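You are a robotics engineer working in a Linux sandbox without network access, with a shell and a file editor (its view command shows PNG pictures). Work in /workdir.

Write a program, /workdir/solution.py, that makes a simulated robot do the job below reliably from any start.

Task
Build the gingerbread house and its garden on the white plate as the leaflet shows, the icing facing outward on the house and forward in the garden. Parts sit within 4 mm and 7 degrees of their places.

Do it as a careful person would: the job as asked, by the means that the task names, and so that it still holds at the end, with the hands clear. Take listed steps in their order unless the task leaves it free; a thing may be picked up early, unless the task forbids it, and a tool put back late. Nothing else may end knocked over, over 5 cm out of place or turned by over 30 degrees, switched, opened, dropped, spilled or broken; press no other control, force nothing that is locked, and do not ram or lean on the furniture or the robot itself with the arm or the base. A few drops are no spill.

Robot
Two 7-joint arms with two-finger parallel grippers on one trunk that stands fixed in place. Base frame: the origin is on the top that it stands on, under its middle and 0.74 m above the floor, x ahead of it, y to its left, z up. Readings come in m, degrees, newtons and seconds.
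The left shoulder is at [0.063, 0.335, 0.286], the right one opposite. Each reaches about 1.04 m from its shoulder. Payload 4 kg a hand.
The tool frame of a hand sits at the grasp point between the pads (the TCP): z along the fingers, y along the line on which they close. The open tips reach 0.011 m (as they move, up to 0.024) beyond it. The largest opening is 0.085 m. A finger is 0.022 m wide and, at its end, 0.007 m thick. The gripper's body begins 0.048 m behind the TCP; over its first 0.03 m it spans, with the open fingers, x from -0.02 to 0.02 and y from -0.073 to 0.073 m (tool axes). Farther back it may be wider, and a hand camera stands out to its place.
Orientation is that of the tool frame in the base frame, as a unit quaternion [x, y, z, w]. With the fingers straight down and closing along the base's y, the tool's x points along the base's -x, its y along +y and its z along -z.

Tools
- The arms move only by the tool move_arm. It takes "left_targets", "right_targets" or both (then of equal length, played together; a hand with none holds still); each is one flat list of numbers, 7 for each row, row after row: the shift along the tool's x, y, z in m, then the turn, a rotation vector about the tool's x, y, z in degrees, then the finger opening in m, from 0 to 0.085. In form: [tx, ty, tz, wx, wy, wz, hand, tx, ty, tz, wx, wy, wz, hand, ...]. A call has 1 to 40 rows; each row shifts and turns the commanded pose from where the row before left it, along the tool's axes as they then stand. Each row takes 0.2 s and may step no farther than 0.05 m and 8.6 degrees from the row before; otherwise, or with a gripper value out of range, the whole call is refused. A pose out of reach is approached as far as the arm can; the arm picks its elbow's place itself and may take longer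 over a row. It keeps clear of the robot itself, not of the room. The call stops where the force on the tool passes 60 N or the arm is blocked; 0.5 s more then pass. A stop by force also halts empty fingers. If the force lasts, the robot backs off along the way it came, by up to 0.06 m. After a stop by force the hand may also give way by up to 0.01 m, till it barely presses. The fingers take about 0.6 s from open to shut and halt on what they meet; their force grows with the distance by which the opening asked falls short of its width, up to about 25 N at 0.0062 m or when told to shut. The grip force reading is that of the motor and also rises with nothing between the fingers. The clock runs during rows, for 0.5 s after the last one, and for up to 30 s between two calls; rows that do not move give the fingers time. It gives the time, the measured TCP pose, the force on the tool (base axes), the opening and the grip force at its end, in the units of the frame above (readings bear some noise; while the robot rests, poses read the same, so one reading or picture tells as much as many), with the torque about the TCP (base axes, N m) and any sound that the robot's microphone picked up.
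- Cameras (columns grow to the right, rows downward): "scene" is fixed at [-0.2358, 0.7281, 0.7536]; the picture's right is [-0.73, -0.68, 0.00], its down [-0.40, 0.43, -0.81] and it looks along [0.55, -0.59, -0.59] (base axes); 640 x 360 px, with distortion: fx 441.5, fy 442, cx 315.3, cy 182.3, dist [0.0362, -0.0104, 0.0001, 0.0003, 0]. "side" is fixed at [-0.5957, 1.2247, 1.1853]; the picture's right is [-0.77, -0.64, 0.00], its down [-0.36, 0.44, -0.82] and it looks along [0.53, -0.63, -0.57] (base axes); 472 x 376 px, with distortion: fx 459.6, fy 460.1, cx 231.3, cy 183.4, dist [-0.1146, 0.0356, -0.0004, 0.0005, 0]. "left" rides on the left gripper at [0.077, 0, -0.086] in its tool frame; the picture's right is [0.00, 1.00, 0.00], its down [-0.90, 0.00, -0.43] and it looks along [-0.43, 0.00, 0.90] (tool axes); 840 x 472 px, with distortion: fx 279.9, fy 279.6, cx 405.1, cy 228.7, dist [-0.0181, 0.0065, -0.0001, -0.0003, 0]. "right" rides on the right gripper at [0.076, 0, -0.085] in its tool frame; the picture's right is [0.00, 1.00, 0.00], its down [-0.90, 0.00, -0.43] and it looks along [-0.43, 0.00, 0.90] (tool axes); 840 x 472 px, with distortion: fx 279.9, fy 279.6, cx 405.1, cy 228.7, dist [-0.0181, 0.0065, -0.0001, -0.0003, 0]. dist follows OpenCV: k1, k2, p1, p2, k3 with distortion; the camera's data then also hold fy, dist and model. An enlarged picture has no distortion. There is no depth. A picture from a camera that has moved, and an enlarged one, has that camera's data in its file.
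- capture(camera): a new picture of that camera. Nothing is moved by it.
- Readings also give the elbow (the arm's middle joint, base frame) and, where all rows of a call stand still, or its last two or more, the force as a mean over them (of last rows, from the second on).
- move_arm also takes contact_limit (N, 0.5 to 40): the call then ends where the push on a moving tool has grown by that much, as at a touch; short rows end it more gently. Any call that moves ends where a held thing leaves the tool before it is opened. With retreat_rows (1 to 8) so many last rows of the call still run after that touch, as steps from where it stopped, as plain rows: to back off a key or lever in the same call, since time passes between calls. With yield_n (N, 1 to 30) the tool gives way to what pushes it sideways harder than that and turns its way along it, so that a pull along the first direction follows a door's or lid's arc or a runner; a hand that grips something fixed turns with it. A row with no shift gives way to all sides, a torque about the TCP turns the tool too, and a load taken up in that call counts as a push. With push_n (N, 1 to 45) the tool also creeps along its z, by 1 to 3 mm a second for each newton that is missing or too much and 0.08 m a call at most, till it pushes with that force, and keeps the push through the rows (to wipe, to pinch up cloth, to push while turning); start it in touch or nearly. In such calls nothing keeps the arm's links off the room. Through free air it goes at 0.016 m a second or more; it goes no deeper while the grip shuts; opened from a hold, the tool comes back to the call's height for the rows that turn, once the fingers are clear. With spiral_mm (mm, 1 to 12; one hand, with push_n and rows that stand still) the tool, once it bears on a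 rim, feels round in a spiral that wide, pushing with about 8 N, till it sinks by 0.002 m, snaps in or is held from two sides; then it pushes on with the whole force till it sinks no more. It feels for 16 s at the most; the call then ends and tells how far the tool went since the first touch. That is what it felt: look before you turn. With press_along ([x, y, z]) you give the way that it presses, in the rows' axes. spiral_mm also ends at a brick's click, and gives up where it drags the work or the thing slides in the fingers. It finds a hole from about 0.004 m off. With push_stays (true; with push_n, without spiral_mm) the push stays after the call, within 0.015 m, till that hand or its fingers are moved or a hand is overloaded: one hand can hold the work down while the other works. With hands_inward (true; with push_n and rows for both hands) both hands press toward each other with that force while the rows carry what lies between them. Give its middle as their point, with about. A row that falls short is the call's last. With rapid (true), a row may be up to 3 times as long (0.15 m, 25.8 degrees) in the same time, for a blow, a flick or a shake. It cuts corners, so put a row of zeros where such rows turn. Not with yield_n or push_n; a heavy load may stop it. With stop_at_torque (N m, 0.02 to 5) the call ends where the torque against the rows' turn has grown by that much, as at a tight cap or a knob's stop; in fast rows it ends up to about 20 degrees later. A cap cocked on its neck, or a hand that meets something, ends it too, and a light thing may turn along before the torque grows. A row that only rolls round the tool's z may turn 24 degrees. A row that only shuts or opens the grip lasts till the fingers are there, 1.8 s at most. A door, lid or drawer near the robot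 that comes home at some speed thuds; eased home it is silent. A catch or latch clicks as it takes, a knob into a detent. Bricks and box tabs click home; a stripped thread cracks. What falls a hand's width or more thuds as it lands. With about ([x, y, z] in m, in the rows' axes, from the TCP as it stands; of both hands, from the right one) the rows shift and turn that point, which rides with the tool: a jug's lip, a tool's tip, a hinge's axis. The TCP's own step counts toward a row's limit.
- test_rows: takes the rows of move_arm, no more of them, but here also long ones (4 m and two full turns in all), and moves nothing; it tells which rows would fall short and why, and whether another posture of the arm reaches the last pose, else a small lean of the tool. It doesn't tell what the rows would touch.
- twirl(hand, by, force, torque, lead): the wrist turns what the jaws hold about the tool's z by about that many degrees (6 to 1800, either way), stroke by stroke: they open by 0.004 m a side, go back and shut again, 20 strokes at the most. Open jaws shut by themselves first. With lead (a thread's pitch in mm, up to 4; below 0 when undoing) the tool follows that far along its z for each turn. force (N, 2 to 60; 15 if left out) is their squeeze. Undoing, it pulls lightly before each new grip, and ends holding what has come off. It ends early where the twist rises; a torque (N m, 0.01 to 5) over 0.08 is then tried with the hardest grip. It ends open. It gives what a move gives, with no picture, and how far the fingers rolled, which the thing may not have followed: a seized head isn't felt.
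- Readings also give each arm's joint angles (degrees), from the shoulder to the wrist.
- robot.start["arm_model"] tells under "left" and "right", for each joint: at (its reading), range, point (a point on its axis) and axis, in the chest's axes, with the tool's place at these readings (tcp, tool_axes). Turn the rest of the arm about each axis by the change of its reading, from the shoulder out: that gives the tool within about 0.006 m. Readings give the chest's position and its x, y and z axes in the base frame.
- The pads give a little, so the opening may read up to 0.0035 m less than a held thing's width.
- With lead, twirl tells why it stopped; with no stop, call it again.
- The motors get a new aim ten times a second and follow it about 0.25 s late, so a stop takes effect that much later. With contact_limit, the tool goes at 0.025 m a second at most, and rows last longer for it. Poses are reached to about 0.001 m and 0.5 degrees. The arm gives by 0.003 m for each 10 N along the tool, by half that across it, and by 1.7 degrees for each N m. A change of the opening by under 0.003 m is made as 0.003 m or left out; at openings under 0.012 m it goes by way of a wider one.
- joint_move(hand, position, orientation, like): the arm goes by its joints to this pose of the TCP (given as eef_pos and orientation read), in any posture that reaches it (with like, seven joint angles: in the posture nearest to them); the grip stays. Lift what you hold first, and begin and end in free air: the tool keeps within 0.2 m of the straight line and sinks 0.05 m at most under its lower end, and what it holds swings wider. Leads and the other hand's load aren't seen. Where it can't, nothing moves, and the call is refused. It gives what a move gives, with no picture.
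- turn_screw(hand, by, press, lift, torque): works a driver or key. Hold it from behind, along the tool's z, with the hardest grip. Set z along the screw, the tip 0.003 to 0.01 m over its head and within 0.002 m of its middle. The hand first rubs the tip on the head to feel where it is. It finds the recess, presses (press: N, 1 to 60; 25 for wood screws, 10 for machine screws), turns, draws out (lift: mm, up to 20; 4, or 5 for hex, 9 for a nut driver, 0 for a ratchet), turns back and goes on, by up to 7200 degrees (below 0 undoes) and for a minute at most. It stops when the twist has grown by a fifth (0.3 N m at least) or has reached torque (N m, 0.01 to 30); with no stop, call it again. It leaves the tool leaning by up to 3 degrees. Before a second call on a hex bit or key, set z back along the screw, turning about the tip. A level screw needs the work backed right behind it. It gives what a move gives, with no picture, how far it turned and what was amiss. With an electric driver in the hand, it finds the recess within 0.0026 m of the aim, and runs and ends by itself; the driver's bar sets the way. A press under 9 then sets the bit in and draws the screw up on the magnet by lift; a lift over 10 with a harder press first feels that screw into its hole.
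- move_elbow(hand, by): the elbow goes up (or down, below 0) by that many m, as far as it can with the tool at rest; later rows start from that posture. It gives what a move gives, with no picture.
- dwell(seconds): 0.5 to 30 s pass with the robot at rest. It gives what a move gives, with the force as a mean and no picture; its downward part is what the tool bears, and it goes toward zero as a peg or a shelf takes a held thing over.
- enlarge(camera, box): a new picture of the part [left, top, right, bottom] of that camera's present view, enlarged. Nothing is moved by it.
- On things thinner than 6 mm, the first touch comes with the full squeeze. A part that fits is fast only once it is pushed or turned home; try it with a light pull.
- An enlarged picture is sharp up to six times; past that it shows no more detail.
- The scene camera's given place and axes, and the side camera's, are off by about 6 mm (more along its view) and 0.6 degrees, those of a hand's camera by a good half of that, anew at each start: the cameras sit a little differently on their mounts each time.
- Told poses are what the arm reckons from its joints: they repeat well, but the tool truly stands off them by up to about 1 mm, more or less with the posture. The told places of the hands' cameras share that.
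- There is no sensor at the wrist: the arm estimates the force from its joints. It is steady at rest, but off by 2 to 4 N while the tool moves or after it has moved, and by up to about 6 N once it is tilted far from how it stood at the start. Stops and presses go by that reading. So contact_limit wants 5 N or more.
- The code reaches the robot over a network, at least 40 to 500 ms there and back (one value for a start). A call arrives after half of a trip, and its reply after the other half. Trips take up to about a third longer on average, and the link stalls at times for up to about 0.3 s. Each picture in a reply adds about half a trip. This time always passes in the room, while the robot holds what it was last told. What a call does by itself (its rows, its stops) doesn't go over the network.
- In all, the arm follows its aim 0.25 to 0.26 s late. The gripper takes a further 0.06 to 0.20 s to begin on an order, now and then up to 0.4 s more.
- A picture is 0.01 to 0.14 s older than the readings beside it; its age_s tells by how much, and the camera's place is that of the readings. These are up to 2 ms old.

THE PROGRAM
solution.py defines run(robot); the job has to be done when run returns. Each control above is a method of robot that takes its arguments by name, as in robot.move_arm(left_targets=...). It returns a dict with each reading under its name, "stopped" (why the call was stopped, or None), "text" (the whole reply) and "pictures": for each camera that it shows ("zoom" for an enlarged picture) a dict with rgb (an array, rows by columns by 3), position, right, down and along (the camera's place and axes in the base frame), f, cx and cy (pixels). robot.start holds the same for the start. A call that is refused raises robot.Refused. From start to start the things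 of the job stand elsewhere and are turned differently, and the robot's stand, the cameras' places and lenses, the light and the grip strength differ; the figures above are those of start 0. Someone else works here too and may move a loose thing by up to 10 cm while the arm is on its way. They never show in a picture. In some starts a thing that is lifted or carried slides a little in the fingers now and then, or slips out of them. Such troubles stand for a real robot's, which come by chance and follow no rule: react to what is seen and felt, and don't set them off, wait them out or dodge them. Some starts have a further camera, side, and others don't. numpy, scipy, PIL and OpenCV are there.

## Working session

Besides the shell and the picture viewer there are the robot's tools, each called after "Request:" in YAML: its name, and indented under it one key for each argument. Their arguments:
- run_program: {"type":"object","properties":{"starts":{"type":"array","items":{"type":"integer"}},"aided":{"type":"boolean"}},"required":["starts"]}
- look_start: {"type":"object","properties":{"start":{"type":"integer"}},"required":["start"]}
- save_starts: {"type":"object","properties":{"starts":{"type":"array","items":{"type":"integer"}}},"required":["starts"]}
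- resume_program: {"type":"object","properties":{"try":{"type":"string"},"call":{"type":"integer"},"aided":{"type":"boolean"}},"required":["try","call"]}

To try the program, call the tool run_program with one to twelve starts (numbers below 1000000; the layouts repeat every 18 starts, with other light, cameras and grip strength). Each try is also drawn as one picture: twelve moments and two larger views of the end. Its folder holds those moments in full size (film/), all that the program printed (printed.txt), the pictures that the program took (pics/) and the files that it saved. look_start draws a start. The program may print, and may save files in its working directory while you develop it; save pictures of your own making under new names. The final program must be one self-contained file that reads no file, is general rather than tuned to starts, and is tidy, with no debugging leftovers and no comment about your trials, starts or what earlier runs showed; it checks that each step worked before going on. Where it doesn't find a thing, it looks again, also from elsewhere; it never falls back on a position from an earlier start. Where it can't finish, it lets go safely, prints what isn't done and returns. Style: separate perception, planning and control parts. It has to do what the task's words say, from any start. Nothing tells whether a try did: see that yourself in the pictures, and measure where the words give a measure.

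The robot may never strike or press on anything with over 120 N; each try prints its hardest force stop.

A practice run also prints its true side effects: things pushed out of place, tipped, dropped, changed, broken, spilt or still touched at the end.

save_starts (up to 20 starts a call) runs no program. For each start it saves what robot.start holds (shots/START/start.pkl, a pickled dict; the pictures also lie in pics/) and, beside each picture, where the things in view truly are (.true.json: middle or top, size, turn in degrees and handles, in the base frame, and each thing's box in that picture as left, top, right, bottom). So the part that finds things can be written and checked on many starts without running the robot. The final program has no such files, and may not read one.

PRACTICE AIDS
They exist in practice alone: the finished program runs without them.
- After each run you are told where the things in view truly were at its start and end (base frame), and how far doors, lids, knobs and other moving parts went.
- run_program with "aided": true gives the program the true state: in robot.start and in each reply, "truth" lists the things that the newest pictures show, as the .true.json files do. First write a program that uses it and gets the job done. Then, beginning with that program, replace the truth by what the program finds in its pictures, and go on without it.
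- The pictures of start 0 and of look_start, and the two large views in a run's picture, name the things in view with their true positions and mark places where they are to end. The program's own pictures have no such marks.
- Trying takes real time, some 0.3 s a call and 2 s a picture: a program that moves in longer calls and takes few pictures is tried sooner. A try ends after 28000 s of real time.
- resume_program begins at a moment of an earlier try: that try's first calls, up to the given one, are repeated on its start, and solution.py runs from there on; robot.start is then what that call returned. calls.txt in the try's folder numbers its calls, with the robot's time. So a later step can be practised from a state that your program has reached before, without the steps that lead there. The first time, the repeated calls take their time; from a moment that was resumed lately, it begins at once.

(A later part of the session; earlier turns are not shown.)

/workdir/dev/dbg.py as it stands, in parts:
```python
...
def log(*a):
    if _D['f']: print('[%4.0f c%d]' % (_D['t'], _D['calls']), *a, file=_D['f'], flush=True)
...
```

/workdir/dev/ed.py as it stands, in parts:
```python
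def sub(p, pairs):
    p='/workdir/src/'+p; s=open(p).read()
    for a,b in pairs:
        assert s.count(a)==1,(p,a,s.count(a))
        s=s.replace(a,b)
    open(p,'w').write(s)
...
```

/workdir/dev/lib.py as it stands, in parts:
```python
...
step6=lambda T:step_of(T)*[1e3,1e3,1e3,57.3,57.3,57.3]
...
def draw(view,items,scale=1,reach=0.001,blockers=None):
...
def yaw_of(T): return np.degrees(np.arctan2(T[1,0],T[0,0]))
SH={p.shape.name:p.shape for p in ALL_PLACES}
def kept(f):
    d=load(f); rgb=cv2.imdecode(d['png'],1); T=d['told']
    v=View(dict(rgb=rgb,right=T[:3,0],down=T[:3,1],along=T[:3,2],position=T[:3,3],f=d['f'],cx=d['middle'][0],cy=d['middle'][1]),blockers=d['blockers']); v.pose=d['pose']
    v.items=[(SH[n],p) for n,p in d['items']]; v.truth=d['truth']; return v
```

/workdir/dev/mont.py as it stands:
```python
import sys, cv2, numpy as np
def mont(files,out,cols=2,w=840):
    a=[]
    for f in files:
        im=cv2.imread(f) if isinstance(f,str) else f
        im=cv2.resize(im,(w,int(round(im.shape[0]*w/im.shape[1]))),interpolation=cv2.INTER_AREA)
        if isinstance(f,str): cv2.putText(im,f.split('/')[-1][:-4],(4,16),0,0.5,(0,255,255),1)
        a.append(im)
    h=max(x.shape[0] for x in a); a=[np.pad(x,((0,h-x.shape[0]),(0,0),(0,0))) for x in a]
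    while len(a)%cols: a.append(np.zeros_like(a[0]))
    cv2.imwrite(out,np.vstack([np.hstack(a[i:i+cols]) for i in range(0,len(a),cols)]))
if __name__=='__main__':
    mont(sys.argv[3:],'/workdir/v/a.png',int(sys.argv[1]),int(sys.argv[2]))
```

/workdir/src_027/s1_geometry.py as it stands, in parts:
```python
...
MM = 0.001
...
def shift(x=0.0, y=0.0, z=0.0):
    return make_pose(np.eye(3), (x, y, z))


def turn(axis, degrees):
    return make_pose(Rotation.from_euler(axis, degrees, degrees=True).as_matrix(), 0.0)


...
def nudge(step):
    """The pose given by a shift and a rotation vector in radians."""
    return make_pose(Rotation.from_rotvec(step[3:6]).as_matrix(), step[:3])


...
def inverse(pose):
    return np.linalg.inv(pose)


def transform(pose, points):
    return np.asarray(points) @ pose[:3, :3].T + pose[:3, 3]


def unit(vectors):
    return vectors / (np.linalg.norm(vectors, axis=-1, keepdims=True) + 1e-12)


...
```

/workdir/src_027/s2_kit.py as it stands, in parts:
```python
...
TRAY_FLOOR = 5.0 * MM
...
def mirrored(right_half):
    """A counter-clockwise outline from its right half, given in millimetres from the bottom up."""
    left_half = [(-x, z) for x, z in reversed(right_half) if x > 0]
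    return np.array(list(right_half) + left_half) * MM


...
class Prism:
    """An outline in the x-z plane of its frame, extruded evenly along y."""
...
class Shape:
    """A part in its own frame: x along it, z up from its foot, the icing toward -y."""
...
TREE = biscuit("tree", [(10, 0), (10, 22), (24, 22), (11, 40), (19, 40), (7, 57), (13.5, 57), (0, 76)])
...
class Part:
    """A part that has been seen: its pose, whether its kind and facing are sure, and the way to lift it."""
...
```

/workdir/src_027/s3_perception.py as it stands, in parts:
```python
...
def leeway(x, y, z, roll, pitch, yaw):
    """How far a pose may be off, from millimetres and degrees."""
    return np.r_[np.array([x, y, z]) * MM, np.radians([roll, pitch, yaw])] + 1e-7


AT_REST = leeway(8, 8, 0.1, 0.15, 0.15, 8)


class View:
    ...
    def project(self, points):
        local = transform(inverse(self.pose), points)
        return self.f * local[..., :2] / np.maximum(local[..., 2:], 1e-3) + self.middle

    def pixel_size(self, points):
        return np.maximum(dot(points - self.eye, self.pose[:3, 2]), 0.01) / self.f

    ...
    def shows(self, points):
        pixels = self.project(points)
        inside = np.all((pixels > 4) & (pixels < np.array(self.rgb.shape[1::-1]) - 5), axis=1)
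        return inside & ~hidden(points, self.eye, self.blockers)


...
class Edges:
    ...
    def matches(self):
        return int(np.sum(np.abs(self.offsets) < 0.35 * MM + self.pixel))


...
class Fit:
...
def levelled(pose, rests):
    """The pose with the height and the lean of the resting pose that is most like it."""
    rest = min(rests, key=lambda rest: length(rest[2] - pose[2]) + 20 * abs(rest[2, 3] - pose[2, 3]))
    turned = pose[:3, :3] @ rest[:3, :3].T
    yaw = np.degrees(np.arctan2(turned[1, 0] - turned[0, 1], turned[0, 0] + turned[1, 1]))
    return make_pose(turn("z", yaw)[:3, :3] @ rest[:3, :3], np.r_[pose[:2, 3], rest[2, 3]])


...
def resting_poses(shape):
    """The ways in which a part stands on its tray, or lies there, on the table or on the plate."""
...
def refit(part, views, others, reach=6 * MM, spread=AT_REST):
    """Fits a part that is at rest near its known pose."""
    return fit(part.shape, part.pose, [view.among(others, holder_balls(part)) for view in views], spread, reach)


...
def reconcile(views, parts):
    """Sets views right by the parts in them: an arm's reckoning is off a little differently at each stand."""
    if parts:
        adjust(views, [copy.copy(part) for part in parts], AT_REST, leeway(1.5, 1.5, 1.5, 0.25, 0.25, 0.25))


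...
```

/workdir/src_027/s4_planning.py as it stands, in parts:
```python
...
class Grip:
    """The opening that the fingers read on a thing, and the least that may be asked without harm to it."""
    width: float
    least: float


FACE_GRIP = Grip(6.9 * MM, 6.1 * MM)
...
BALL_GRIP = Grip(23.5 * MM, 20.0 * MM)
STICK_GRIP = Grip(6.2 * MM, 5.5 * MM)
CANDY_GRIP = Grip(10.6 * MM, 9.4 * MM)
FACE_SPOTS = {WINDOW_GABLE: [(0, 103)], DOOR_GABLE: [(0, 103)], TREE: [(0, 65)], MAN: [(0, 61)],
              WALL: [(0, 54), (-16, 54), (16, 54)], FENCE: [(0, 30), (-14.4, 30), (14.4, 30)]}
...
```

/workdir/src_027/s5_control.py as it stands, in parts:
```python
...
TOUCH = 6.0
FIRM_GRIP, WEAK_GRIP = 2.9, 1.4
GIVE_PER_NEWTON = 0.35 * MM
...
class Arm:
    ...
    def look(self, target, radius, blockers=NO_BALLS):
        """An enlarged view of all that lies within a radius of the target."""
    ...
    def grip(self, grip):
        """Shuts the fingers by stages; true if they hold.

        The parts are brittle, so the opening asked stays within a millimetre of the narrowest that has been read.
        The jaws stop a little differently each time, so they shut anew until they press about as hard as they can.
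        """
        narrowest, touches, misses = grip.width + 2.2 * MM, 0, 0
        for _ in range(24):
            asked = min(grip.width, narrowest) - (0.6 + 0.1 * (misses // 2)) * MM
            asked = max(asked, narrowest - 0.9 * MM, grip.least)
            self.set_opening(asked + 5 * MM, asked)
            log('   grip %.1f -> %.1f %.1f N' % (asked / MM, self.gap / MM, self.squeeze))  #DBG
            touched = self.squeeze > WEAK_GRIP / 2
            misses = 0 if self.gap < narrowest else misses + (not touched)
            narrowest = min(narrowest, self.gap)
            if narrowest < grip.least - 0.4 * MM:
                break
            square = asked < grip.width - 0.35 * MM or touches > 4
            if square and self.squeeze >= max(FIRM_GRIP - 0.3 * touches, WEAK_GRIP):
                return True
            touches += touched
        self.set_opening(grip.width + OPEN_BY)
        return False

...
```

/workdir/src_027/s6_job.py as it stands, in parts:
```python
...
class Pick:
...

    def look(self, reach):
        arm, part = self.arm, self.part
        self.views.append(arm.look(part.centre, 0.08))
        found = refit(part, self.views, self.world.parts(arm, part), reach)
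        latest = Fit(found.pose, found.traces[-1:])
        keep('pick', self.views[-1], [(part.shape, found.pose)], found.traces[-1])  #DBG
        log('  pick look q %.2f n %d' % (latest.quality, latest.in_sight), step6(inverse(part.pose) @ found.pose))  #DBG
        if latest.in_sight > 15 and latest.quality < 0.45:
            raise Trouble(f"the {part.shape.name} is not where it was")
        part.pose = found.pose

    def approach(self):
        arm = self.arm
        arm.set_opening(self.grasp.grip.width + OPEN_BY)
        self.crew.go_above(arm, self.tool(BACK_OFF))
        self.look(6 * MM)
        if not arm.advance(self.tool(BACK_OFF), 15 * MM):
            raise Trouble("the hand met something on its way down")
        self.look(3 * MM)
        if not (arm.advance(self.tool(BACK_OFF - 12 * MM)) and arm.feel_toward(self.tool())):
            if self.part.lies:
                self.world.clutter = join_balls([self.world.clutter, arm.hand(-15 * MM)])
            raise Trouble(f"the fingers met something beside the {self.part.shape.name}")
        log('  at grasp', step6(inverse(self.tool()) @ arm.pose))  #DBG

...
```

```bash
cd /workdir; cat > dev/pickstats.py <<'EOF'
import glob,re,collections,sys,numpy as np
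np.set_printoptions(suppress=True,precision=2,linewidth=170)
D=collections.defaultdict(list); G=collections.defaultdict(list)
for f in sorted(sum((glob.glob('/workdir/runs/%s_*/log.txt'%p) for p in sys.argv[1:]),[])):
    name=None;looks=[]
    for l in open(f):
        m=re.search(r'== (.*) by',l)
        if m: name=m.group(1); looks=[]
        m=re.search(r'pick look q (\S+) n (\d+) \[(.*)\]',l)
        if m:
            looks.append([float(m.group(1))]+[float(x) for x in m.group(3).split()])
            if len(looks)==2: D[name].append(looks)
        m=re.search(r'at grasp \[(.*)\]',l)
        if m: G[name].append([float(x) for x in m.group(1).split()])
for k,v in D.items():
    v=np.array(v); tot=v[:,:,1:].sum(1)
    print('%-16s n %d  look1 y sd %.2f yaw sd %.2f | look2 y sd %.2f yaw sd %.2f | total y %.2f+-%.2f yaw %.2f+-%.2f max %.2f | grasp y sd %.2f max %.2f'%(k,len(v),v[:,0,2].std(),v[:,0,6].std(),v[:,1,2].std(),v[:,1,6].std(),tot[:,1].mean(),tot[:,1].std(),tot[:,5].mean(),tot[:,5].std(),np.abs(tot[:,5]).max(),np.std(np.array(G[k])[:,1]),np.abs(np.array(G[k])[:,1]).max()))
EOF
python3 dev/pickstats.py 017 018; grep -n "DBG" src/s6_job.py | sed -n 1,40p | cut -c1-190; cat dev/dbg.py | sed -n 1,60p
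```

```text
window gable     n 31  look1 y sd 0.56 yaw sd 0.30 | look2 y sd 0.13 yaw sd 0.04 | total y -0.09+-0.59 yaw 0.00+-0.29 max 1.30 | grasp y sd 0.26 max 0.54
side wall        n 49  look1 y sd 1.08 yaw sd 0.27 | look2 y sd 0.13 yaw sd 0.06 | total y -0.45+-1.11 yaw 0.06+-0.28 max 1.31 | grasp y sd 0.33 max 0.88
door gable       n 28  look1 y sd 0.93 yaw sd 0.19 | look2 y sd 0.11 yaw sd 0.06 | total y -0.19+-0.95 yaw 0.04+-0.17 max 0.45 | grasp y sd 0.19 max 0.43
roof             n 49  look1 y sd 0.02 yaw sd 0.05 | look2 y sd 0.07 yaw sd 0.07 | total y 0.19+-0.09 yaw -0.07+-0.11 max 0.27 | grasp y sd 0.30 max 0.91
candy stick      n 25  look1 y sd 0.91 yaw sd 0.34 | look2 y sd 0.17 yaw sd 0.04 | total y -0.05+-0.92 yaw 0.07+-0.34 max 0.86 | grasp y sd 0.36 max 0.72
tree             n 48  look1 y sd 0.49 yaw sd 1.16 | look2 y sd 0.23 yaw sd 0.66 | total y -0.49+-0.59 yaw -1.29+-1.46 max 5.22 | grasp y sd 0.31 max 0.75
yellow lollipop  n 25  look1 y sd 0.94 yaw sd 0.50 | look2 y sd 0.18 yaw sd 1.47 | total y -0.11+-0.84 yaw 0.31+-1.79 max 6.36 | grasp y sd 0.39 max 0.94
red lollipop     n 45  look1 y sd 0.76 yaw sd 0.03 | look2 y sd 0.16 yaw sd 1.02 | total y -0.16+-0.80 yaw 0.20+-1.02 max 6.36 | grasp y sd 0.29 max 0.68
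fence            n 42  look1 y sd 0.91 yaw sd 0.71 | look2 y sd 0.16 yaw sd 0.23 | total y -0.01+-0.92 yaw 0.16+-0.79 max 2.49 | grasp y sd 0.34 max 1.03
gingerbread man  n 21  look1 y sd 0.44 yaw sd 0.34 | look2 y sd 0.12 yaw sd 0.07 | total y -0.02+-0.47 yaw -0.17+-0.32 max 1.07 | grasp y sd 0.24 max 0.59
69:                keep('view', views[-1])  #DBG
85:                log('plate', found.pose[:3, 3] / MM, yaw_of(found.pose), found.quality)  #DBG
106:            log('cal', arm.side, len(views), plate[:3, 3] / MM, yaw_of(plate), quality, step6(error))  #DBG
124:                log('   again', part.shape.name, 'q %.2f' % found.quality, step6(inverse(part.pose) @ found.pose))  #DBG
136:        report_parts(found)  #DBG
147:            log('closer look at', part.shape.name)  #DBG
181:            log('   inspect', place.shape.name, 'q %.2f n %d' % (found.quality, found.in_sight), step6(inverse(plate @ place.pose) @ found.pose))  #DBG
186:        for view in views: keep('inspect', view, [(p.shape, p.pose) for p in world.parts(arm)])  #DBG
206:        keep('pick', self.views[-1], [(part.shape, found.pose)], found.traces[-1])  #DBG
207:        log('  pick look q %.2f n %d' % (latest.quality, latest.in_sight), step6(inverse(part.pose) @ found.pose))  #DBG
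224:        log('  at grasp', step6(inverse(self.tool()) @ arm.pose))  #DBG
239:        log('  lifted gap %.1f force %.1f' % (arm.gap / MM, arm.squeeze))  #DBG
298:        log('  watcher', posted, self.transfer.eyes_tried[-1] - foot)  #DBG
313:            view.plate_trace = _D['plate_trace']  #DBG
315:                keep('lost', view)  #DBG
340:        for view, edges in zip(views, found.traces):  #DBG
341:            keep('put', view, [(part.shape, found.pose)], edges)  #DBG
342:        log('   part q %.2f' % found.quality, [(e.matches(), e.expected) for e in found.traces], step6(inverse(part.pose) @ found.pose), 'from seat', step6(inverse(self.part_at(0)) @ fou
383:            log('    h %.1f lag %.1f push %.1f' % (height / MM, lag / MM, push), step6(inverse(self.part_at(height)) @ arm.carried.pose), 'F', arm.force, 'g %.1f/%.1f' % (arm.gap / MM, a
404:        log('  enter rise %.1f far %.1f' % (dot(off.mean(0), self.way_out) / MM, length(off).max() / MM))  #DBG
470:                log('== %s by %s cost %.1f' % (self.transfer.part.shape.name, self.transfer.arm.side, self.transfer.cost))  #DBG
473:                save_state(self)  #DBG
488:            keep('clutter', views[-1], [(part.shape, part.pose)], dots=world.clutter[:, :3])  #DBG
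528:            log('REOPEN', place.shape.name)  #DBG
549:    begin(robot)  #DBG
551:    restore(job)  #DBG
559:            log('TROUBLE', trouble)  #DBG
562:            if give_up(setbacks): break  #DBG
570:    log('END', job.undone())  #DBG

# ---- development only ----
import pickle, time, traceback, os
np.set_printoptions(suppress=True, precision=2, linewidth=200)
_D = dict(n=0, t=0.0, calls=0, truth=None, f=None)
def log(*a):
    if _D['f']: print('[%4.0f c%d]' % (_D['t'], _D['calls']), *a, file=_D['f'], flush=True)
def yaw_of(T): return round(float(np.degrees(np.arctan2(T[1, 0], T[0, 0]))), 2)
def step6(T): return step_of(T) * [1e3, 1e3, 1e3, 57.3, 57.3, 57.3]
def noted(arm, reply):
    _D['t'] = reply['time']
    if reply.get('stopped'): log('STOPPED', arm.side, reply['stopped'], arm.force)
    for line in reply['text'].split('\n'):
        if any(w in line for w in ('sound', 'thud', 'crack', 'click', 'snap', 'short', 'reach')) and _D['calls']: log('TEXT', line[:300])
def begin(robot):
    _D['f'] = open('log.txt', 'w')
    for name in ('move_arm', 'joint_move', 'enlarge', 'capture', 'dwell'):
        def wrap(fn, name=name):
            def call(**kw):
                _D['calls'] += 1
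                try: r = fn(**kw)
                except Exception as e:
                    log('REFUSED', name, str(e)[:300], {k: np.round(v, 3) for k, v in kw.items() if k in ('position', 'like')}); raise
                if r.get('truth') and name in ('enlarge', 'capture'): _D['truth'] = r['truth']
                return r
            return call
        setattr(robot, name, wrap(getattr(robot, name)))
def keep(name, view, items=(), edges=None, dots=None):
    _D['n'] += 1
    base = 'k%03d_%s' % (_D['n'], name)
    rgb = view.rgb.astype(np.uint8)
    pickle.dump(dict(png=cv2.imencode('.png', rgb)[1], pose=view.pose, told=view.told, f=view.f, middle=view.middle, blockers=view.blockers,
                     items=[(s.name, p) for s, p in items], truth=_D['truth']), open(base + '.pkl', 'wb'))
    im = rgb[..., ::-1].copy()
    extra = dots
    dots = lambda P, c: [cv2.circle(im, tuple(int(v) for v in np.clip(u, -1e6, 1e6)), 14, c, -1, cv2.LINE_AA, 4) for u in np.round(view.project(P) * 16)]
    for shape, pose in items:
        for c, p, n in shape.contours(transform(inverse(pose), view.eye)):
            if len(p): dots(transform(pose, p), (255, 0, 255))
    for e, c in ((edges, (255, 255, 0)), (getattr(view, 'plate_trace', None), (0, 200, 0))):
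        if e is not None and len(e.points): dots(e.points + e.offsets[:, None] * e.normals, c)
    if extra is not None and len(extra): dots(extra, (0, 0, 255))
    cv2.imwrite(base + '.jpg', im, [cv2.IMWRITE_JPEG_QUALITY, 88])
    log('   >', base)
def report_parts(parts):
    for p in parts: log('   found', p.shape.name, p.centre * 1e3, yaw_of(p.pose), 'q %.2f' % getattr(p, 'quality', 0), p.sure)
def give_up(setbacks): return setbacks.total() >= _D.get('limit', 5)
def restore(job): pass
def save_state(job):
    w = job.world
    pickle.dump(dict(calls=_D['calls'], plates={a.side: p for a, p in w.plates.items()}, loose=[(p.shape.name, p.pose, p.sure) for p in w.loose],
                     built={ALL_PLACES.index(k): v for k, v in w.built.items()}, vacant=w.vacant, far=w.far_edge,
                     arms={a.side: (a.mount, a.correction, a.opening, a.kinematics.__dict__) for a in w.arms}), open('state%02d_c%d.pkl' % (len(w.built), _D['calls']), 'wb'))
    log('STATE', len(w.built))
    if len(w.built) >= _D.get('stop', 99): raise SystemExit
_run = run
def run(robot):
    try: _run(robot)
    except SystemExit: pass
    except Exception:
```

```bash
cd /workdir/dev && cat > pickset.py <<'EOF'
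from lib import *
import re
def picks(prefixes, names):
    for f in sorted(sum((glob.glob('/workdir/runs/%s_*/log.txt'%p) for p in prefixes),[])):
        d=os.path.dirname(f); name=None; found=[]
        for l in open(f):
            m=re.search(r'found (.*) \[(.*)\] (\S+) q',l)
            if m: found.append((m.group(1),np.array(m.group(2).split(),float)*MM,float(m.group(3))))
            m=re.search(r'== (.*) by',l)
            if m: name=m.group(1); ks=[]; steps=[]
            m=re.search(r'> (k\d+_pick)',l)
            if m: ks.append(d+'/'+m.group(1)+'.pkl')
            m=re.search(r'pick look q \S+ n \d+ \[(.*)\]',l)
            if m:
                steps.append(np.array(m.group(1).split(),float)/[1e3,1e3,1e3,57.3,57.3,57.3])
                if len(steps)==2 and name in names:
                    vs=[kept(k) for k in ks]
                    yield d,name,vs,vs[0].items[0][1]@inverse(nudge(steps[0])),list(found)
if __name__=='__main__':
    ims=[]
    for d,name,vs,survey,found in picks(['018'],['tree']):
        s=step6(inverse(survey)@vs[1].items[0][1])
        fence=np.mean([y for n,_,y in found if n=='fence'][:2])
        print(d[-8:],'survey yaw - fence %.2f'%(yaw_of(survey)-fence),s)
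        if abs(s[5])>1.7 and len(ims)<8:
            for v in vs:
                im=draw(v,[(TREE,vs[1].items[0][1])],scale=3); c=(v.project(transform(survey,TREE.centre))*3).astype(int)
                ims.append(cv2.copyMakeBorder(im,300,300,300,300,0)[c[1]:c[1]+600,c[0]+200:c[0]+400])
    cv2.imwrite('/workdir/v/a.png',np.hstack(ims))
EOF
python3 pickset.py
```

```text
_start48 survey yaw - fence 2.25 [-0.5  -1.42  0.01 -0.32  0.02 -3.44]
_start48 survey yaw - fence 1.39 [-0.5  -0.25  0.   -0.04 -0.   -1.54]
_start49 survey yaw - fence -0.03 [-0.04 -0.22  0.01  0.35 -0.02 -1.53]
_start49 survey yaw - fence 0.25 [ 1.03 -0.15  0.01  0.24 -0.01 -1.19]
_start50 survey yaw - fence 0.53 [ 0.21 -0.66  0.01  0.04 -0.01 -0.  ]
_start50 survey yaw - fence 0.26 [-0.4  -0.05  0.01  0.16  0.01  0.71]
_start51 survey yaw - fence 0.47 [ 0.44 -0.35  0.    0.19 -0.   -1.36]
_start51 survey yaw - fence 0.34 [-0.84  0.32  0.01  0.31  0.    0.75]
_start52 survey yaw - fence 2.61 [ 1.39  0.33  0.01  0.16 -0.01 -3.45]
_start52 survey yaw - fence 2.10 [ 0.96 -1.8   0.02 -0.36  0.03 -2.98]
_start53 survey yaw - fence 2.65 [-0.02 -0.28  0.01  0.08 -0.02 -3.07]
_start53 survey yaw - fence 0.66 [-1.45 -0.58  0.    0.36  0.01  0.68]
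_start54 survey yaw - fence 1.32 [ 1.31 -0.17  0.01  0.08 -0.01 -1.94]
_start54 survey yaw - fence 0.75 [-0.32 -0.39  0.01 -0.3   0.02 -1.29]
_start59 survey yaw - fence 2.27 [ 0.74  0.17  0.01  0.05 -0.02 -2.42]
_start59 survey yaw - fence 1.60 [ 1.71  0.19  0.01 -0.22  0.01 -2.06]
_start60 survey yaw - fence 0.98 [-0.99 -0.89  0.01 -0.31 -0.02  0.79]
_start60 survey yaw - fence 1.59 [0.72 0.59 0.01 0.4  0.03 0.34]
_start61 survey yaw - fence 0.18 [-0.04  0.52  0.    0.08 -0.   -0.83]
_start61 survey yaw - fence 1.18 [-0.19 -0.27  0.01 -0.28  0.01 -1.61]
_start64 survey yaw - fence 0.14 [ 0.44 -0.66  0.    0.13 -0.   -0.95]
_start64 survey yaw - fence 0.44 [ 1.96 -0.86  0.01  0.29 -0.01  0.09]
_start65 survey yaw - fence 0.95 [ 0.72 -1.37  0.02 -0.31  0.03 -1.87]
_start65 survey yaw - fence 0.75 [-0.07  0.14  0.    0.24 -0.02 -2.11]
```

View /workdir/v/a.png

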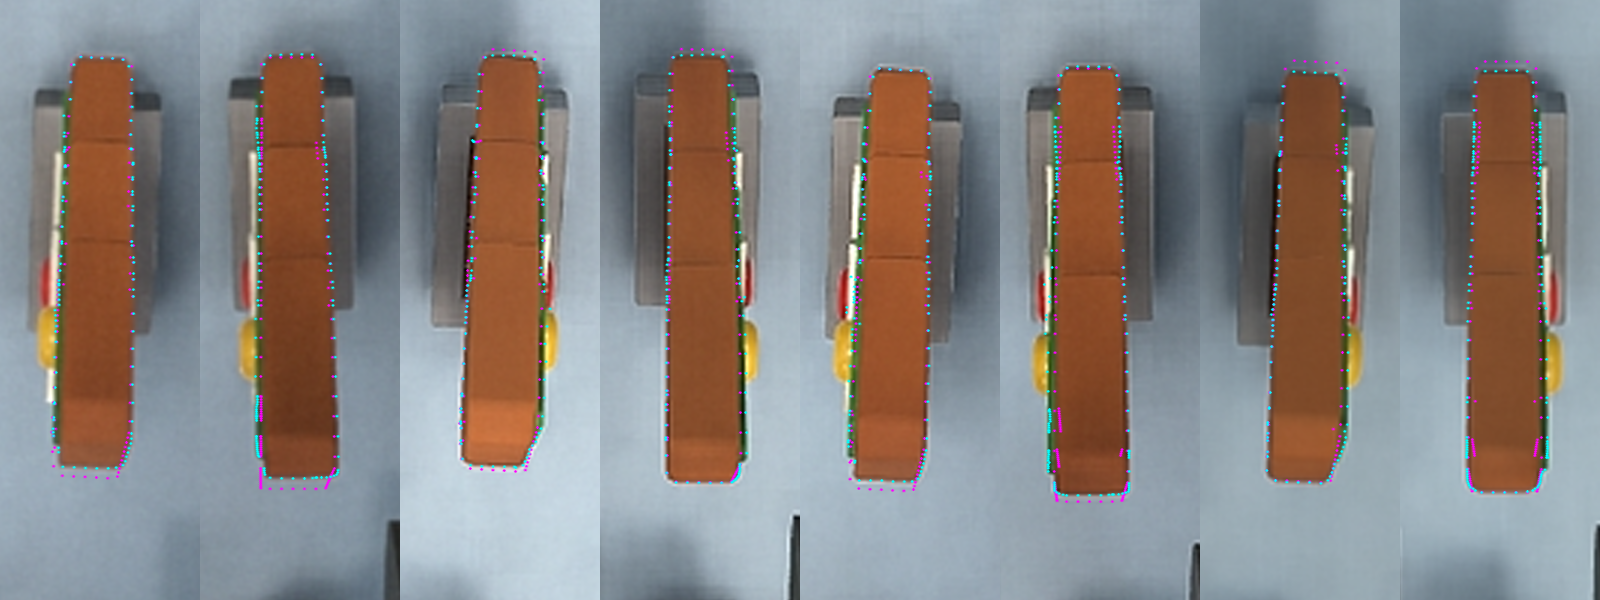

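```bash
cd /workdir/dev && cat > treefit.py <<'EOF'
from pickset import *
DS=[(d,vs,survey,np.mean([y for n,_,y in found if n=='fence'][:2])) for d,name,vs,survey,found in picks(['017','018'],['tree'])]
crown=[(24,22),(11,40),(19,40),(7,57),(13.5,57),(0,76)]
whole=[(10,0),(10,22)]+crown
def model(t,ice,colour='biscuit'):
    if ice==0: return Shape('tree',Prism(mirrored(whole),t*MM,colour),foot=10*MM)
    return Shape('tree',Prism(mirrored(crown),(t+ice)*MM,colour,shift(y=-ice/2*MM)),Prism(mirrored([(10,0),(10,24)]),t*MM,colour),foot=10*MM)
def test(label,shape,spread=AT_REST):
    R=[]
    for d,vs,survey,fence in DS:
        part=Part(shape,survey)
        a=refit(part,vs[:1],[],6*MM,spread); part.pose=a.pose
        b=refit(part,vs,[],3*MM,spread)
        top=transform(inverse(survey)@b.pose,[0,0,0.065])[1]/MM
        R.append([yaw_of(survey)-fence,yaw_of(a.pose)-fence,yaw_of(b.pose)-fence,top,a.quality,b.quality])
    R=np.array(R); print('%-22s'%label,'mean',R.mean(0),'sd',R.std(0)[:4],'max',np.abs(R).max(0)[:4],flush=True)
if __name__=='__main__':
    print(len(DS))
    test('now',model(6.9,0))
    for t,i in ((6.9,.7),(6.6,.7),(6.4,.9),(6.2,.8)): test('ice %s %s'%(t,i),model(t,i))
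    for t in (6.9,6.5,6.1): test('brown %s'%t,model(t,0,'brown'))
EOF
python3 treefit.py
```

```text
48
now                    mean [ 1.04 -0.18 -0.25 -0.5   0.86  0.87] sd [0.9  0.64 0.98 0.45] max [3.4  1.48 1.96 1.39]
ice 6.9 0.7            mean [ 1.04  0.02 -0.09 -0.19  0.89  0.9 ] sd [0.9  0.67 0.93 0.46] max [3.4  1.69 1.96 1.  ]
ice 6.6 0.7            mean [ 1.04 -0.04 -0.22 -0.17  0.89  0.9 ] sd [0.9  0.65 0.89 0.45] max [3.4  1.65 2.04 1.01]
ice 6.4 0.9            mean [ 1.04 -0.04 -0.17 -0.06  0.89  0.9 ] sd [0.9  0.66 0.94 0.46] max [3.4  1.66 2.04 0.91]
ice 6.2 0.8            mean [ 1.04 -0.11 -0.3  -0.07  0.88  0.89] sd [0.9  0.67 0.97 0.44] max [3.4  1.56 2.11 0.94]
brown 6.9              mean [ 1.04 -0.17 -0.25 -0.5   0.86  0.87] sd [0.9  0.64 0.98 0.45] max [3.4  1.48 1.95 1.38]
brown 6.5              mean [ 1.04 -0.34 -0.39 -0.44  0.79  0.79] sd [0.9  0.84 1.27 0.45] max [3.4  2.27 2.32 1.42]
brown 6.1              mean [ 1.04 -0.56 -0.4  -0.38  0.66  0.67] sd [0.9  1.65 2.03 0.49] max [3.4  3.42 4.19 1.36]
```

```bash
cd /workdir/dev && cat > treefit2.py <<'EOF'
from treefit import *
def test2(label,shape,spread):
    R=[]
    for d,vs,survey,fence in DS:
        part=Part(shape,survey)
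        a=refit(part,vs[:1],[],6*MM,spread); part.pose=a.pose
        b=refit(part,vs,[],3*MM,spread)
        c=refit(part,vs[1:],[],3*MM,spread)
        top=lambda f:transform(inverse(survey)@f.pose,[0,0,0.065])[1]/MM
        R.append([yaw_of(a.pose)-fence,yaw_of(b.pose)-fence,yaw_of(c.pose)-fence,top(a),top(b)-top(a),top(c)-top(a)])
    R=np.array(R); print('%-22s'%label,'mean',R.mean(0),'sd',R.std(0),'max',np.abs(R).max(0),flush=True)
    return R
stiff=leeway(8,8,0.1,0.005,0.005,8)
test2('now',model(6.9,0),AT_REST)
test2('now stiff',model(6.9,0),stiff)
test2('ice',model(6.6,.7),AT_REST)
R=test2('ice stiff',model(6.6,.7),stiff)
print(np.corrcoef(R[0::2,0],R[1::2,0])[0,1],np.corrcoef(R[:,0],R[:,2])[0,1])
test2('ice stiff 6.9',model(6.9,.7),stiff)
EOF
python3 treefit2.py
```

```text
now                    mean [-0.18 -0.25 -0.45 -0.5   0.   -0.02] sd [0.64 0.98 1.48 0.45 0.14 0.34] max [1.48 1.96 2.83 1.5  0.35 0.83]
now stiff              mean [-0.22 -0.23 -0.42 -0.51 -0.01 -0.11] sd [0.57 0.79 1.29 0.45 0.18 0.38] max [1.37 1.79 3.31 1.39 0.59 0.89]
ice                    mean [-0.04 -0.22 -0.27 -0.2   0.03  0.07] sd [0.65 0.89 1.39 0.44 0.13 0.3 ] max [1.65 2.04 2.85 1.2  0.35 0.81]
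ice stiff              mean [-0.14 -0.18 -0.23 -0.23  0.02  0.04] sd [0.5  0.7  1.09 0.45 0.14 0.32] max [1.28 1.76 2.23 1.22 0.44 0.91]
0.07729696702448638 0.32312587288975986
ice stiff 6.9          mean [-0.1  -0.14 -0.2  -0.27  0.03  0.07] sd [0.51 0.65 1.1  0.43 0.11 0.28] max [1.25 1.37 2.11 1.18 0.35 0.88]
```

```bash
cd /workdir/dev && cat > survtest.py <<'EOF'
import lib
from lib import *
import re
from treefit import model
def surveys():
    for f in sorted(glob.glob('/workdir/runs/018_*/log.txt')+glob.glob('/workdir/runs/017_*/log.txt')):
        d=os.path.dirname(f); ks=[]; found=[]
        for l in open(f):
            m=re.search(r'> (k\d+_view)',l)
            if m:
                if found: break
                ks.append(d+'/'+m.group(1)+'.pkl')
            m=re.search(r'found (.*) \[(.*)\] (\S+) q',l)
            if m and m.group(1) in ('tree','fence','gingerbread man'): found.append((m.group(1),np.array(m.group(2).split(),float)*MM,float(m.group(3))))
        yield d,ks[-3:],found
S=list(surveys())
def test(label,tree,spread):
    R=[];Q=[]
    lib.AT_REST=spread
    for d,ks,found in S:
        views=[kept(k) for k in ks]
        parts=[Part(tree if n=='tree' else SH[n],shift(c[0],c[1],TRAY_FLOOR)@turn('z',y)) for n,c,y in found]
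        parts=[p for p in parts]
        for p in parts: p.pose=refit(p,views,[o for o in parts if o is not p],3*MM,spread).pose
        reconcile(views,parts)
        row={}
        for p in parts:
            f=refit(p,views,[o for o in parts if o is not p],3*MM,spread); row.setdefault(p.shape.name,[]).append((yaw_of(f.pose),f.quality))
        if len(row.get('fence',[]))==2 and len(row.get('tree',[]))==2 and 'gingerbread man' in row:
            fe=np.mean([y for y,_ in row['fence']])
            R.append([row['tree'][0][0]-fe,row['tree'][1][0]-fe,row['gingerbread man'][0][0]-fe,row['fence'][0][0]-row['fence'][1][0]]); Q.append([row['tree'][0][1],row['tree'][1][1],row['gingerbread man'][0][1],row['fence'][0][1]])
    R=np.array(R);print('%-12s'%label,len(R),'mean',R.mean(0),'sd',R.std(0),'max',np.abs(R).max(0),'q',np.mean(Q,0),np.min(Q,0),flush=True)
soft,stiff=AT_REST,leeway(8,8,0.1,0.01,0.01,8)
if sys.argv[1]=='a':
    test('now',TREE,soft); test('stiff',TREE,stiff)
else:
    test('ice',model(6.9,.7),soft); test('ice stiff',model(6.9,.7),stiff)
EOF
(OMP_NUM_THREADS=1 python3 survtest.py a > /tmp/a.txt 2>&1 &) ; OMP_NUM_THREADS=1 timeout 500 python3 survtest.py b; sleep 5; cat /tmp/a.txt
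```

```text
bash:  3906 Killed                     OMP_NUM_THREADS=1 timeout 500 python3 survtest.py b
```

```bash
cd /workdir/dev && pkill -f survtest; free -g | head -2; python3 - <<'EOF'
s=open('survtest.py').read()
s=s.replace("from treefit import model\n","""crown=[(24,22),(11,40),(19,40),(7,57),(13.5,57),(0,76)]
def model(t,ice,colour='biscuit'):
    return Shape('tree',Prism(mirrored(crown),(t+ice)*MM,colour,shift(y=-ice/2*MM)),Prism(mirrored([(10,0),(10,24)]),t*MM,colour),foot=10*MM)
""")
open('survtest.py','w').write(s)
EOF
(OMP_NUM_THREADS=1 timeout 500 python3 survtest.py a > /tmp/a.txt 2>&1 &) ; OMP_NUM_THREADS=1 timeout 500 python3 survtest.py b; sleep 5; cat /tmp/a.txt
```

```text
               total        used        free      shared  buff/cache   available
Mem:               3           2           1           0           0           1
ice          24 mean [ 2.25  2.08  0.11 -0.  ] sd [0.37 0.57 0.21 0.1 ] max [3.24 3.39 0.96 0.22] q [0.76 0.74 0.91 0.96] [0.67 0.59 0.85 0.89]
ice stiff    24 mean [ 2.24  2.05  0.11 -0.  ] sd [0.37 0.58 0.22 0.1 ] max [3.22 3.34 1.01 0.22] q [0.76 0.74 0.91 0.96] [0.68 0.58 0.86 0.89]
now          24 mean [ 0.95  0.58  0.13 -0.  ] sd [0.42 0.43 0.21 0.1 ] max [1.9  1.62 0.94 0.24] q [0.81 0.78 0.91 0.96] [0.73 0.64 0.86 0.89]
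stiff        24 mean [ 0.94  0.52  0.13 -0.  ] sd [0.42 0.37 0.21 0.1 ] max [1.9  1.39 0.93 0.24] q [0.81 0.78 0.91 0.96] [0.73 0.64 0.86 0.89]
```

```bash
cd /workdir/dev && cat > treeview.py <<'EOF'
from lib import *
import re
ims=[]
for f in sorted(glob.glob('/workdir/runs/018_*/log.txt'))[:12]:
    d=os.path.dirname(f); name=None; best=None
    for l in open(f):
        m=re.search(r'== (.*) by',l)
        if m: name=m.group(1)
        m=re.search(r'> (k\d+_put)',l)
        if m and name=='tree' and best is None:
            v=kept(d+'/'+m.group(1)+'.pkl'); pose=v.items[0][1]
            e=unit(transform(inverse(pose),v.eye)-TREE.centre)
            if abs(e[1])>0.7 and v.shows(transform(pose,[[0,0,.03],[0.02,0,.025],[-.02,0,.025]])).all(): best=v
    if best is not None and len(ims)<4:
        v=best; pose=v.items[0][1]; s=0.05*MM**0*v.pixel_size(transform(pose,TREE.centre))/MM*160
        im=draw(v,[(TREE,pose)],scale=s); c=(v.project(transform(pose,TREE.centre))*s).astype(int)
        ims.append(cv2.copyMakeBorder(im,300,300,300,300,0)[c[1]:c[1]+600,c[0]+90:c[0]+510])
cv2.imwrite('/workdir/v/a.png',np.hstack(ims))
EOF
python3 treeview.py
```

```text
(no output)
```

View /workdir/v/a.png

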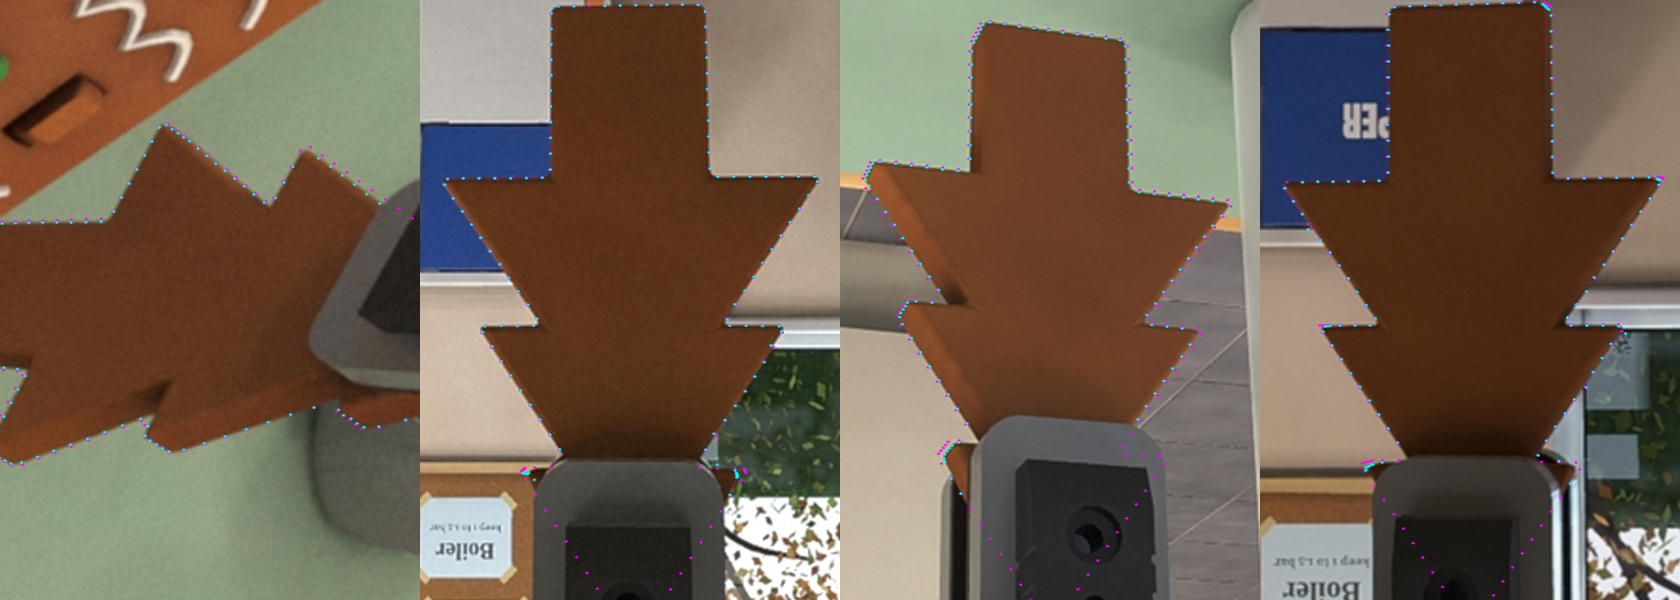

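```bash
cd /workdir/dev && cat ed.py && python3 - <<'EOF'
from ed import *
sub('../src/s3_perception.py',[("AT_REST = leeway(8, 8, 0.1, 0.15, 0.15, 8)\n","AT_REST = leeway(8, 8, 0.1, 0.01, 0.01, 8)\nUNTURNED = leeway(8, 8, 0.1, 0.01, 0.01, 0.01)\n")])
sub('../src/s6_job.py',[
("    def look(self, reach):\n        arm, part = self.arm, self.part","    def look(self, reach, spread):\n        arm, part = self.arm, self.part"),
("found = refit(part, self.views, self.world.parts(arm, part), reach)","found = refit(part, self.views, self.world.parts(arm, part), reach, spread)"),
("    def approach(self):\n        arm = self.arm\n","    def approach(self):\n        \"\"\"Looks from above and from close by. A biscuit that is seen edge-on shows its turn best from above.\"\"\"\n        arm = self.arm\n"),
("self.look(6 * MM)","self.look(6 * MM, AT_REST)"),
("self.look(3 * MM)","self.look(3 * MM, UNTURNED if self.grasp.grip is FACE_GRIP else AT_REST)"),
])
sub('../src/s4_planning.py',[
('''    """The opening that the fingers read on a thing, and the least that may be asked without harm to it."""
    width: float
    least: float
''','''    """The opening that the fingers read on a thing, the least that may be asked without harm, and a firm force."""
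    width: float
    least: float
    firm: float = 2.9
'''),
("STICK_GRIP = Grip(6.2 * MM, 5.5 * MM)","STICK_GRIP = Grip(6.2 * MM, 5.5 * MM, firm=1.4)")])
sub('../src/s5_control.py',[("FIRM_GRIP, WEAK_GRIP = 2.9, 1.4","WEAK_GRIP = 1.4"),("max(FIRM_GRIP - 0.3 * touches, WEAK_GRIP)","max(grip.firm - 0.3 * touches, WEAK_GRIP)")])
EOF
grep -n "FIRM_GRIP" ../src/*.py *.py; diff -r ../src ../src_027 | grep -c '^<'; cat > treefit3.py <<'EOF'
from pickset import *
R={}
for d,name,vs,survey,found in picks(['017','018'],['tree','fence','side wall','window gable','door gable']):
    shape=SH[name]; part=Part(shape,levelled(survey,resting_poses(shape)))
    ref=np.mean([y for n,_,y in found if n==('fence' if name in('tree','fence') else 'side wall')][:2])
    if abs(survey[2,3]-TRAY_FLOOR)>2*MM: continue
    a=refit(part,vs[:1],[],6*MM,AT_REST); part.pose=a.pose
    b=refit(part,vs,[],3*MM,UNTURNED); old=vs[1].items[0][1]
    top=transform(inverse(old)@b.pose,[0,0,FACE_SPOTS[shape][0][1]*MM])/MM
    R.setdefault(name,[]).append([(yaw_of(old)-ref+90)%180-90,(yaw_of(b.pose)-ref+90)%180-90,top[0],top[1],Fit(None,b.traces[-1:]).quality,a.quality])
for k,v in R.items():
    v=np.array(v); print('%-13s'%k,len(v),'mean',v.mean(0),'sd',v.std(0)[:4],'max',np.abs(v).max(0)[:4],'min q',v.min(0)[4:])
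EOF
python3 treefit3.py
```

```text
def sub(p, pairs):
    p='/workdir/src/'+p; s=open(p).read()
    for a,b in pairs:
        assert s.count(a)==1,(p,a,s.count(a))
        s=s.replace(a,b)
    open(p,'w').write(s)
def between(p,a,b,new):
    p='/workdir/src/'+p; s=open(p).read(); i=s.index(a); j=s.index(b,i); open(p,'w').write(s[:i]+new+s[j:])
12
window gable  24 mean [ 0.03  0.03  0.22 -0.01  0.89  0.89] sd [0.16 0.15 0.35 0.02] max [0.67 0.59 1.2  0.06] min q [0.8  0.84]
side wall     48 mean [ 0.05  0.04  0.02 -0.01  0.94  0.97] sd [0.27 0.26 0.19 0.02] max [1.19 1.16 1.19 0.12] min q [0.71 0.76]
door gable    24 mean [ 0.03  0.05 -0.01 -0.01  0.92  0.91] sd [0.16 0.2  0.21 0.05] max [0.66 0.83 0.49 0.14] min q [0.84 0.81]
tree          48 mean [-0.25 -0.23  0.08  0.02  0.82  0.85] sd [0.98 0.58 0.43 0.14] max [1.96 1.49 1.42 0.33] min q [0.67 0.69]
fence         42 mean [ 0.   -0.07  0.   -0.01  0.93  0.97] sd [0.3  0.23 0.04 0.11] max [1.17 0.62 0.12 0.71] min q [0.12 0.92]
```

```bash
cd /workdir/dev && cat > fencecase.py <<'EOF'
from pickset import *
for d,name,vs,survey,found in picks(['017','018'],['fence']):
    shape=SH[name]; part=Part(shape,levelled(survey,resting_poses(shape)))
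    a=refit(part,vs[:1],[],6*MM,AT_REST); part.pose=a.pose
    b=refit(part,vs,[],3*MM,UNTURNED); c=refit(part,vs,[],3*MM,AT_REST)
    q=Fit(None,b.traces[-1:]).quality
    if q<0.8:
        print(d,a.quality,q,Fit(None,c.traces[-1:]).quality,[(e.matches(),e.expected) for e in b.traces],step6(inverse(a.pose)@b.pose),step6(inverse(a.pose)@vs[1].items[0][1]))
        if q<0.5:
            cv2.imwrite('/workdir/v/a.png',np.hstack([draw(v,[(shape,b.pose)]) for v in vs]))
            os.system("grep -n 'pick look' %s/log.txt | tail -8"%d)
EOF
python3 fencecase.py
```

```text
772:[1154 c737]   pick look q 0.87 n 115 [-0.02 -0.45 -0.31 -0.04 -0.04  0.01]
774:[1156 c739]   pick look q 0.78 n 103 [ 0.05 -0.03  0.11  0.   -0.04 -0.  ]
821:[1231 c788]   pick look q 0.93 n 112 [ 0.38 -0.01  0.   -0.   -0.    0.28]
823:[1233 c790]   pick look q 0.66 n 76 [ 0.2   0.73 -0.01  0.02 -0.01  1.28]
869:[1297 c835]   pick look q 0.95 n 77 [ 0.28  1.54 -0.   -0.01 -0.    0.89]
871:[1298 c837]   pick look q 0.96 n 112 [ 0.08  0.28 -0.01 -0.03 -0.01  0.45]
916:[1368 c884]   pick look q 0.88 n 69 [ 1.04  0.08 -0.01  0.01 -0.   -0.05]
918:[1370 c886]   pick look q 0.92 n 75 [-0.09  0.1  -0.02  0.01 -0.   -0.08]
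/workdir/runs/018_start61 0.9285714285714286 0.125 0.6578947368421053 [(108, 112), (14, 112)] [ 0.16  0.01 -0.   -0.   -0.   -0.  ] [ 0.16  0.7  -0.17 -0.02  0.01  1.28]
```

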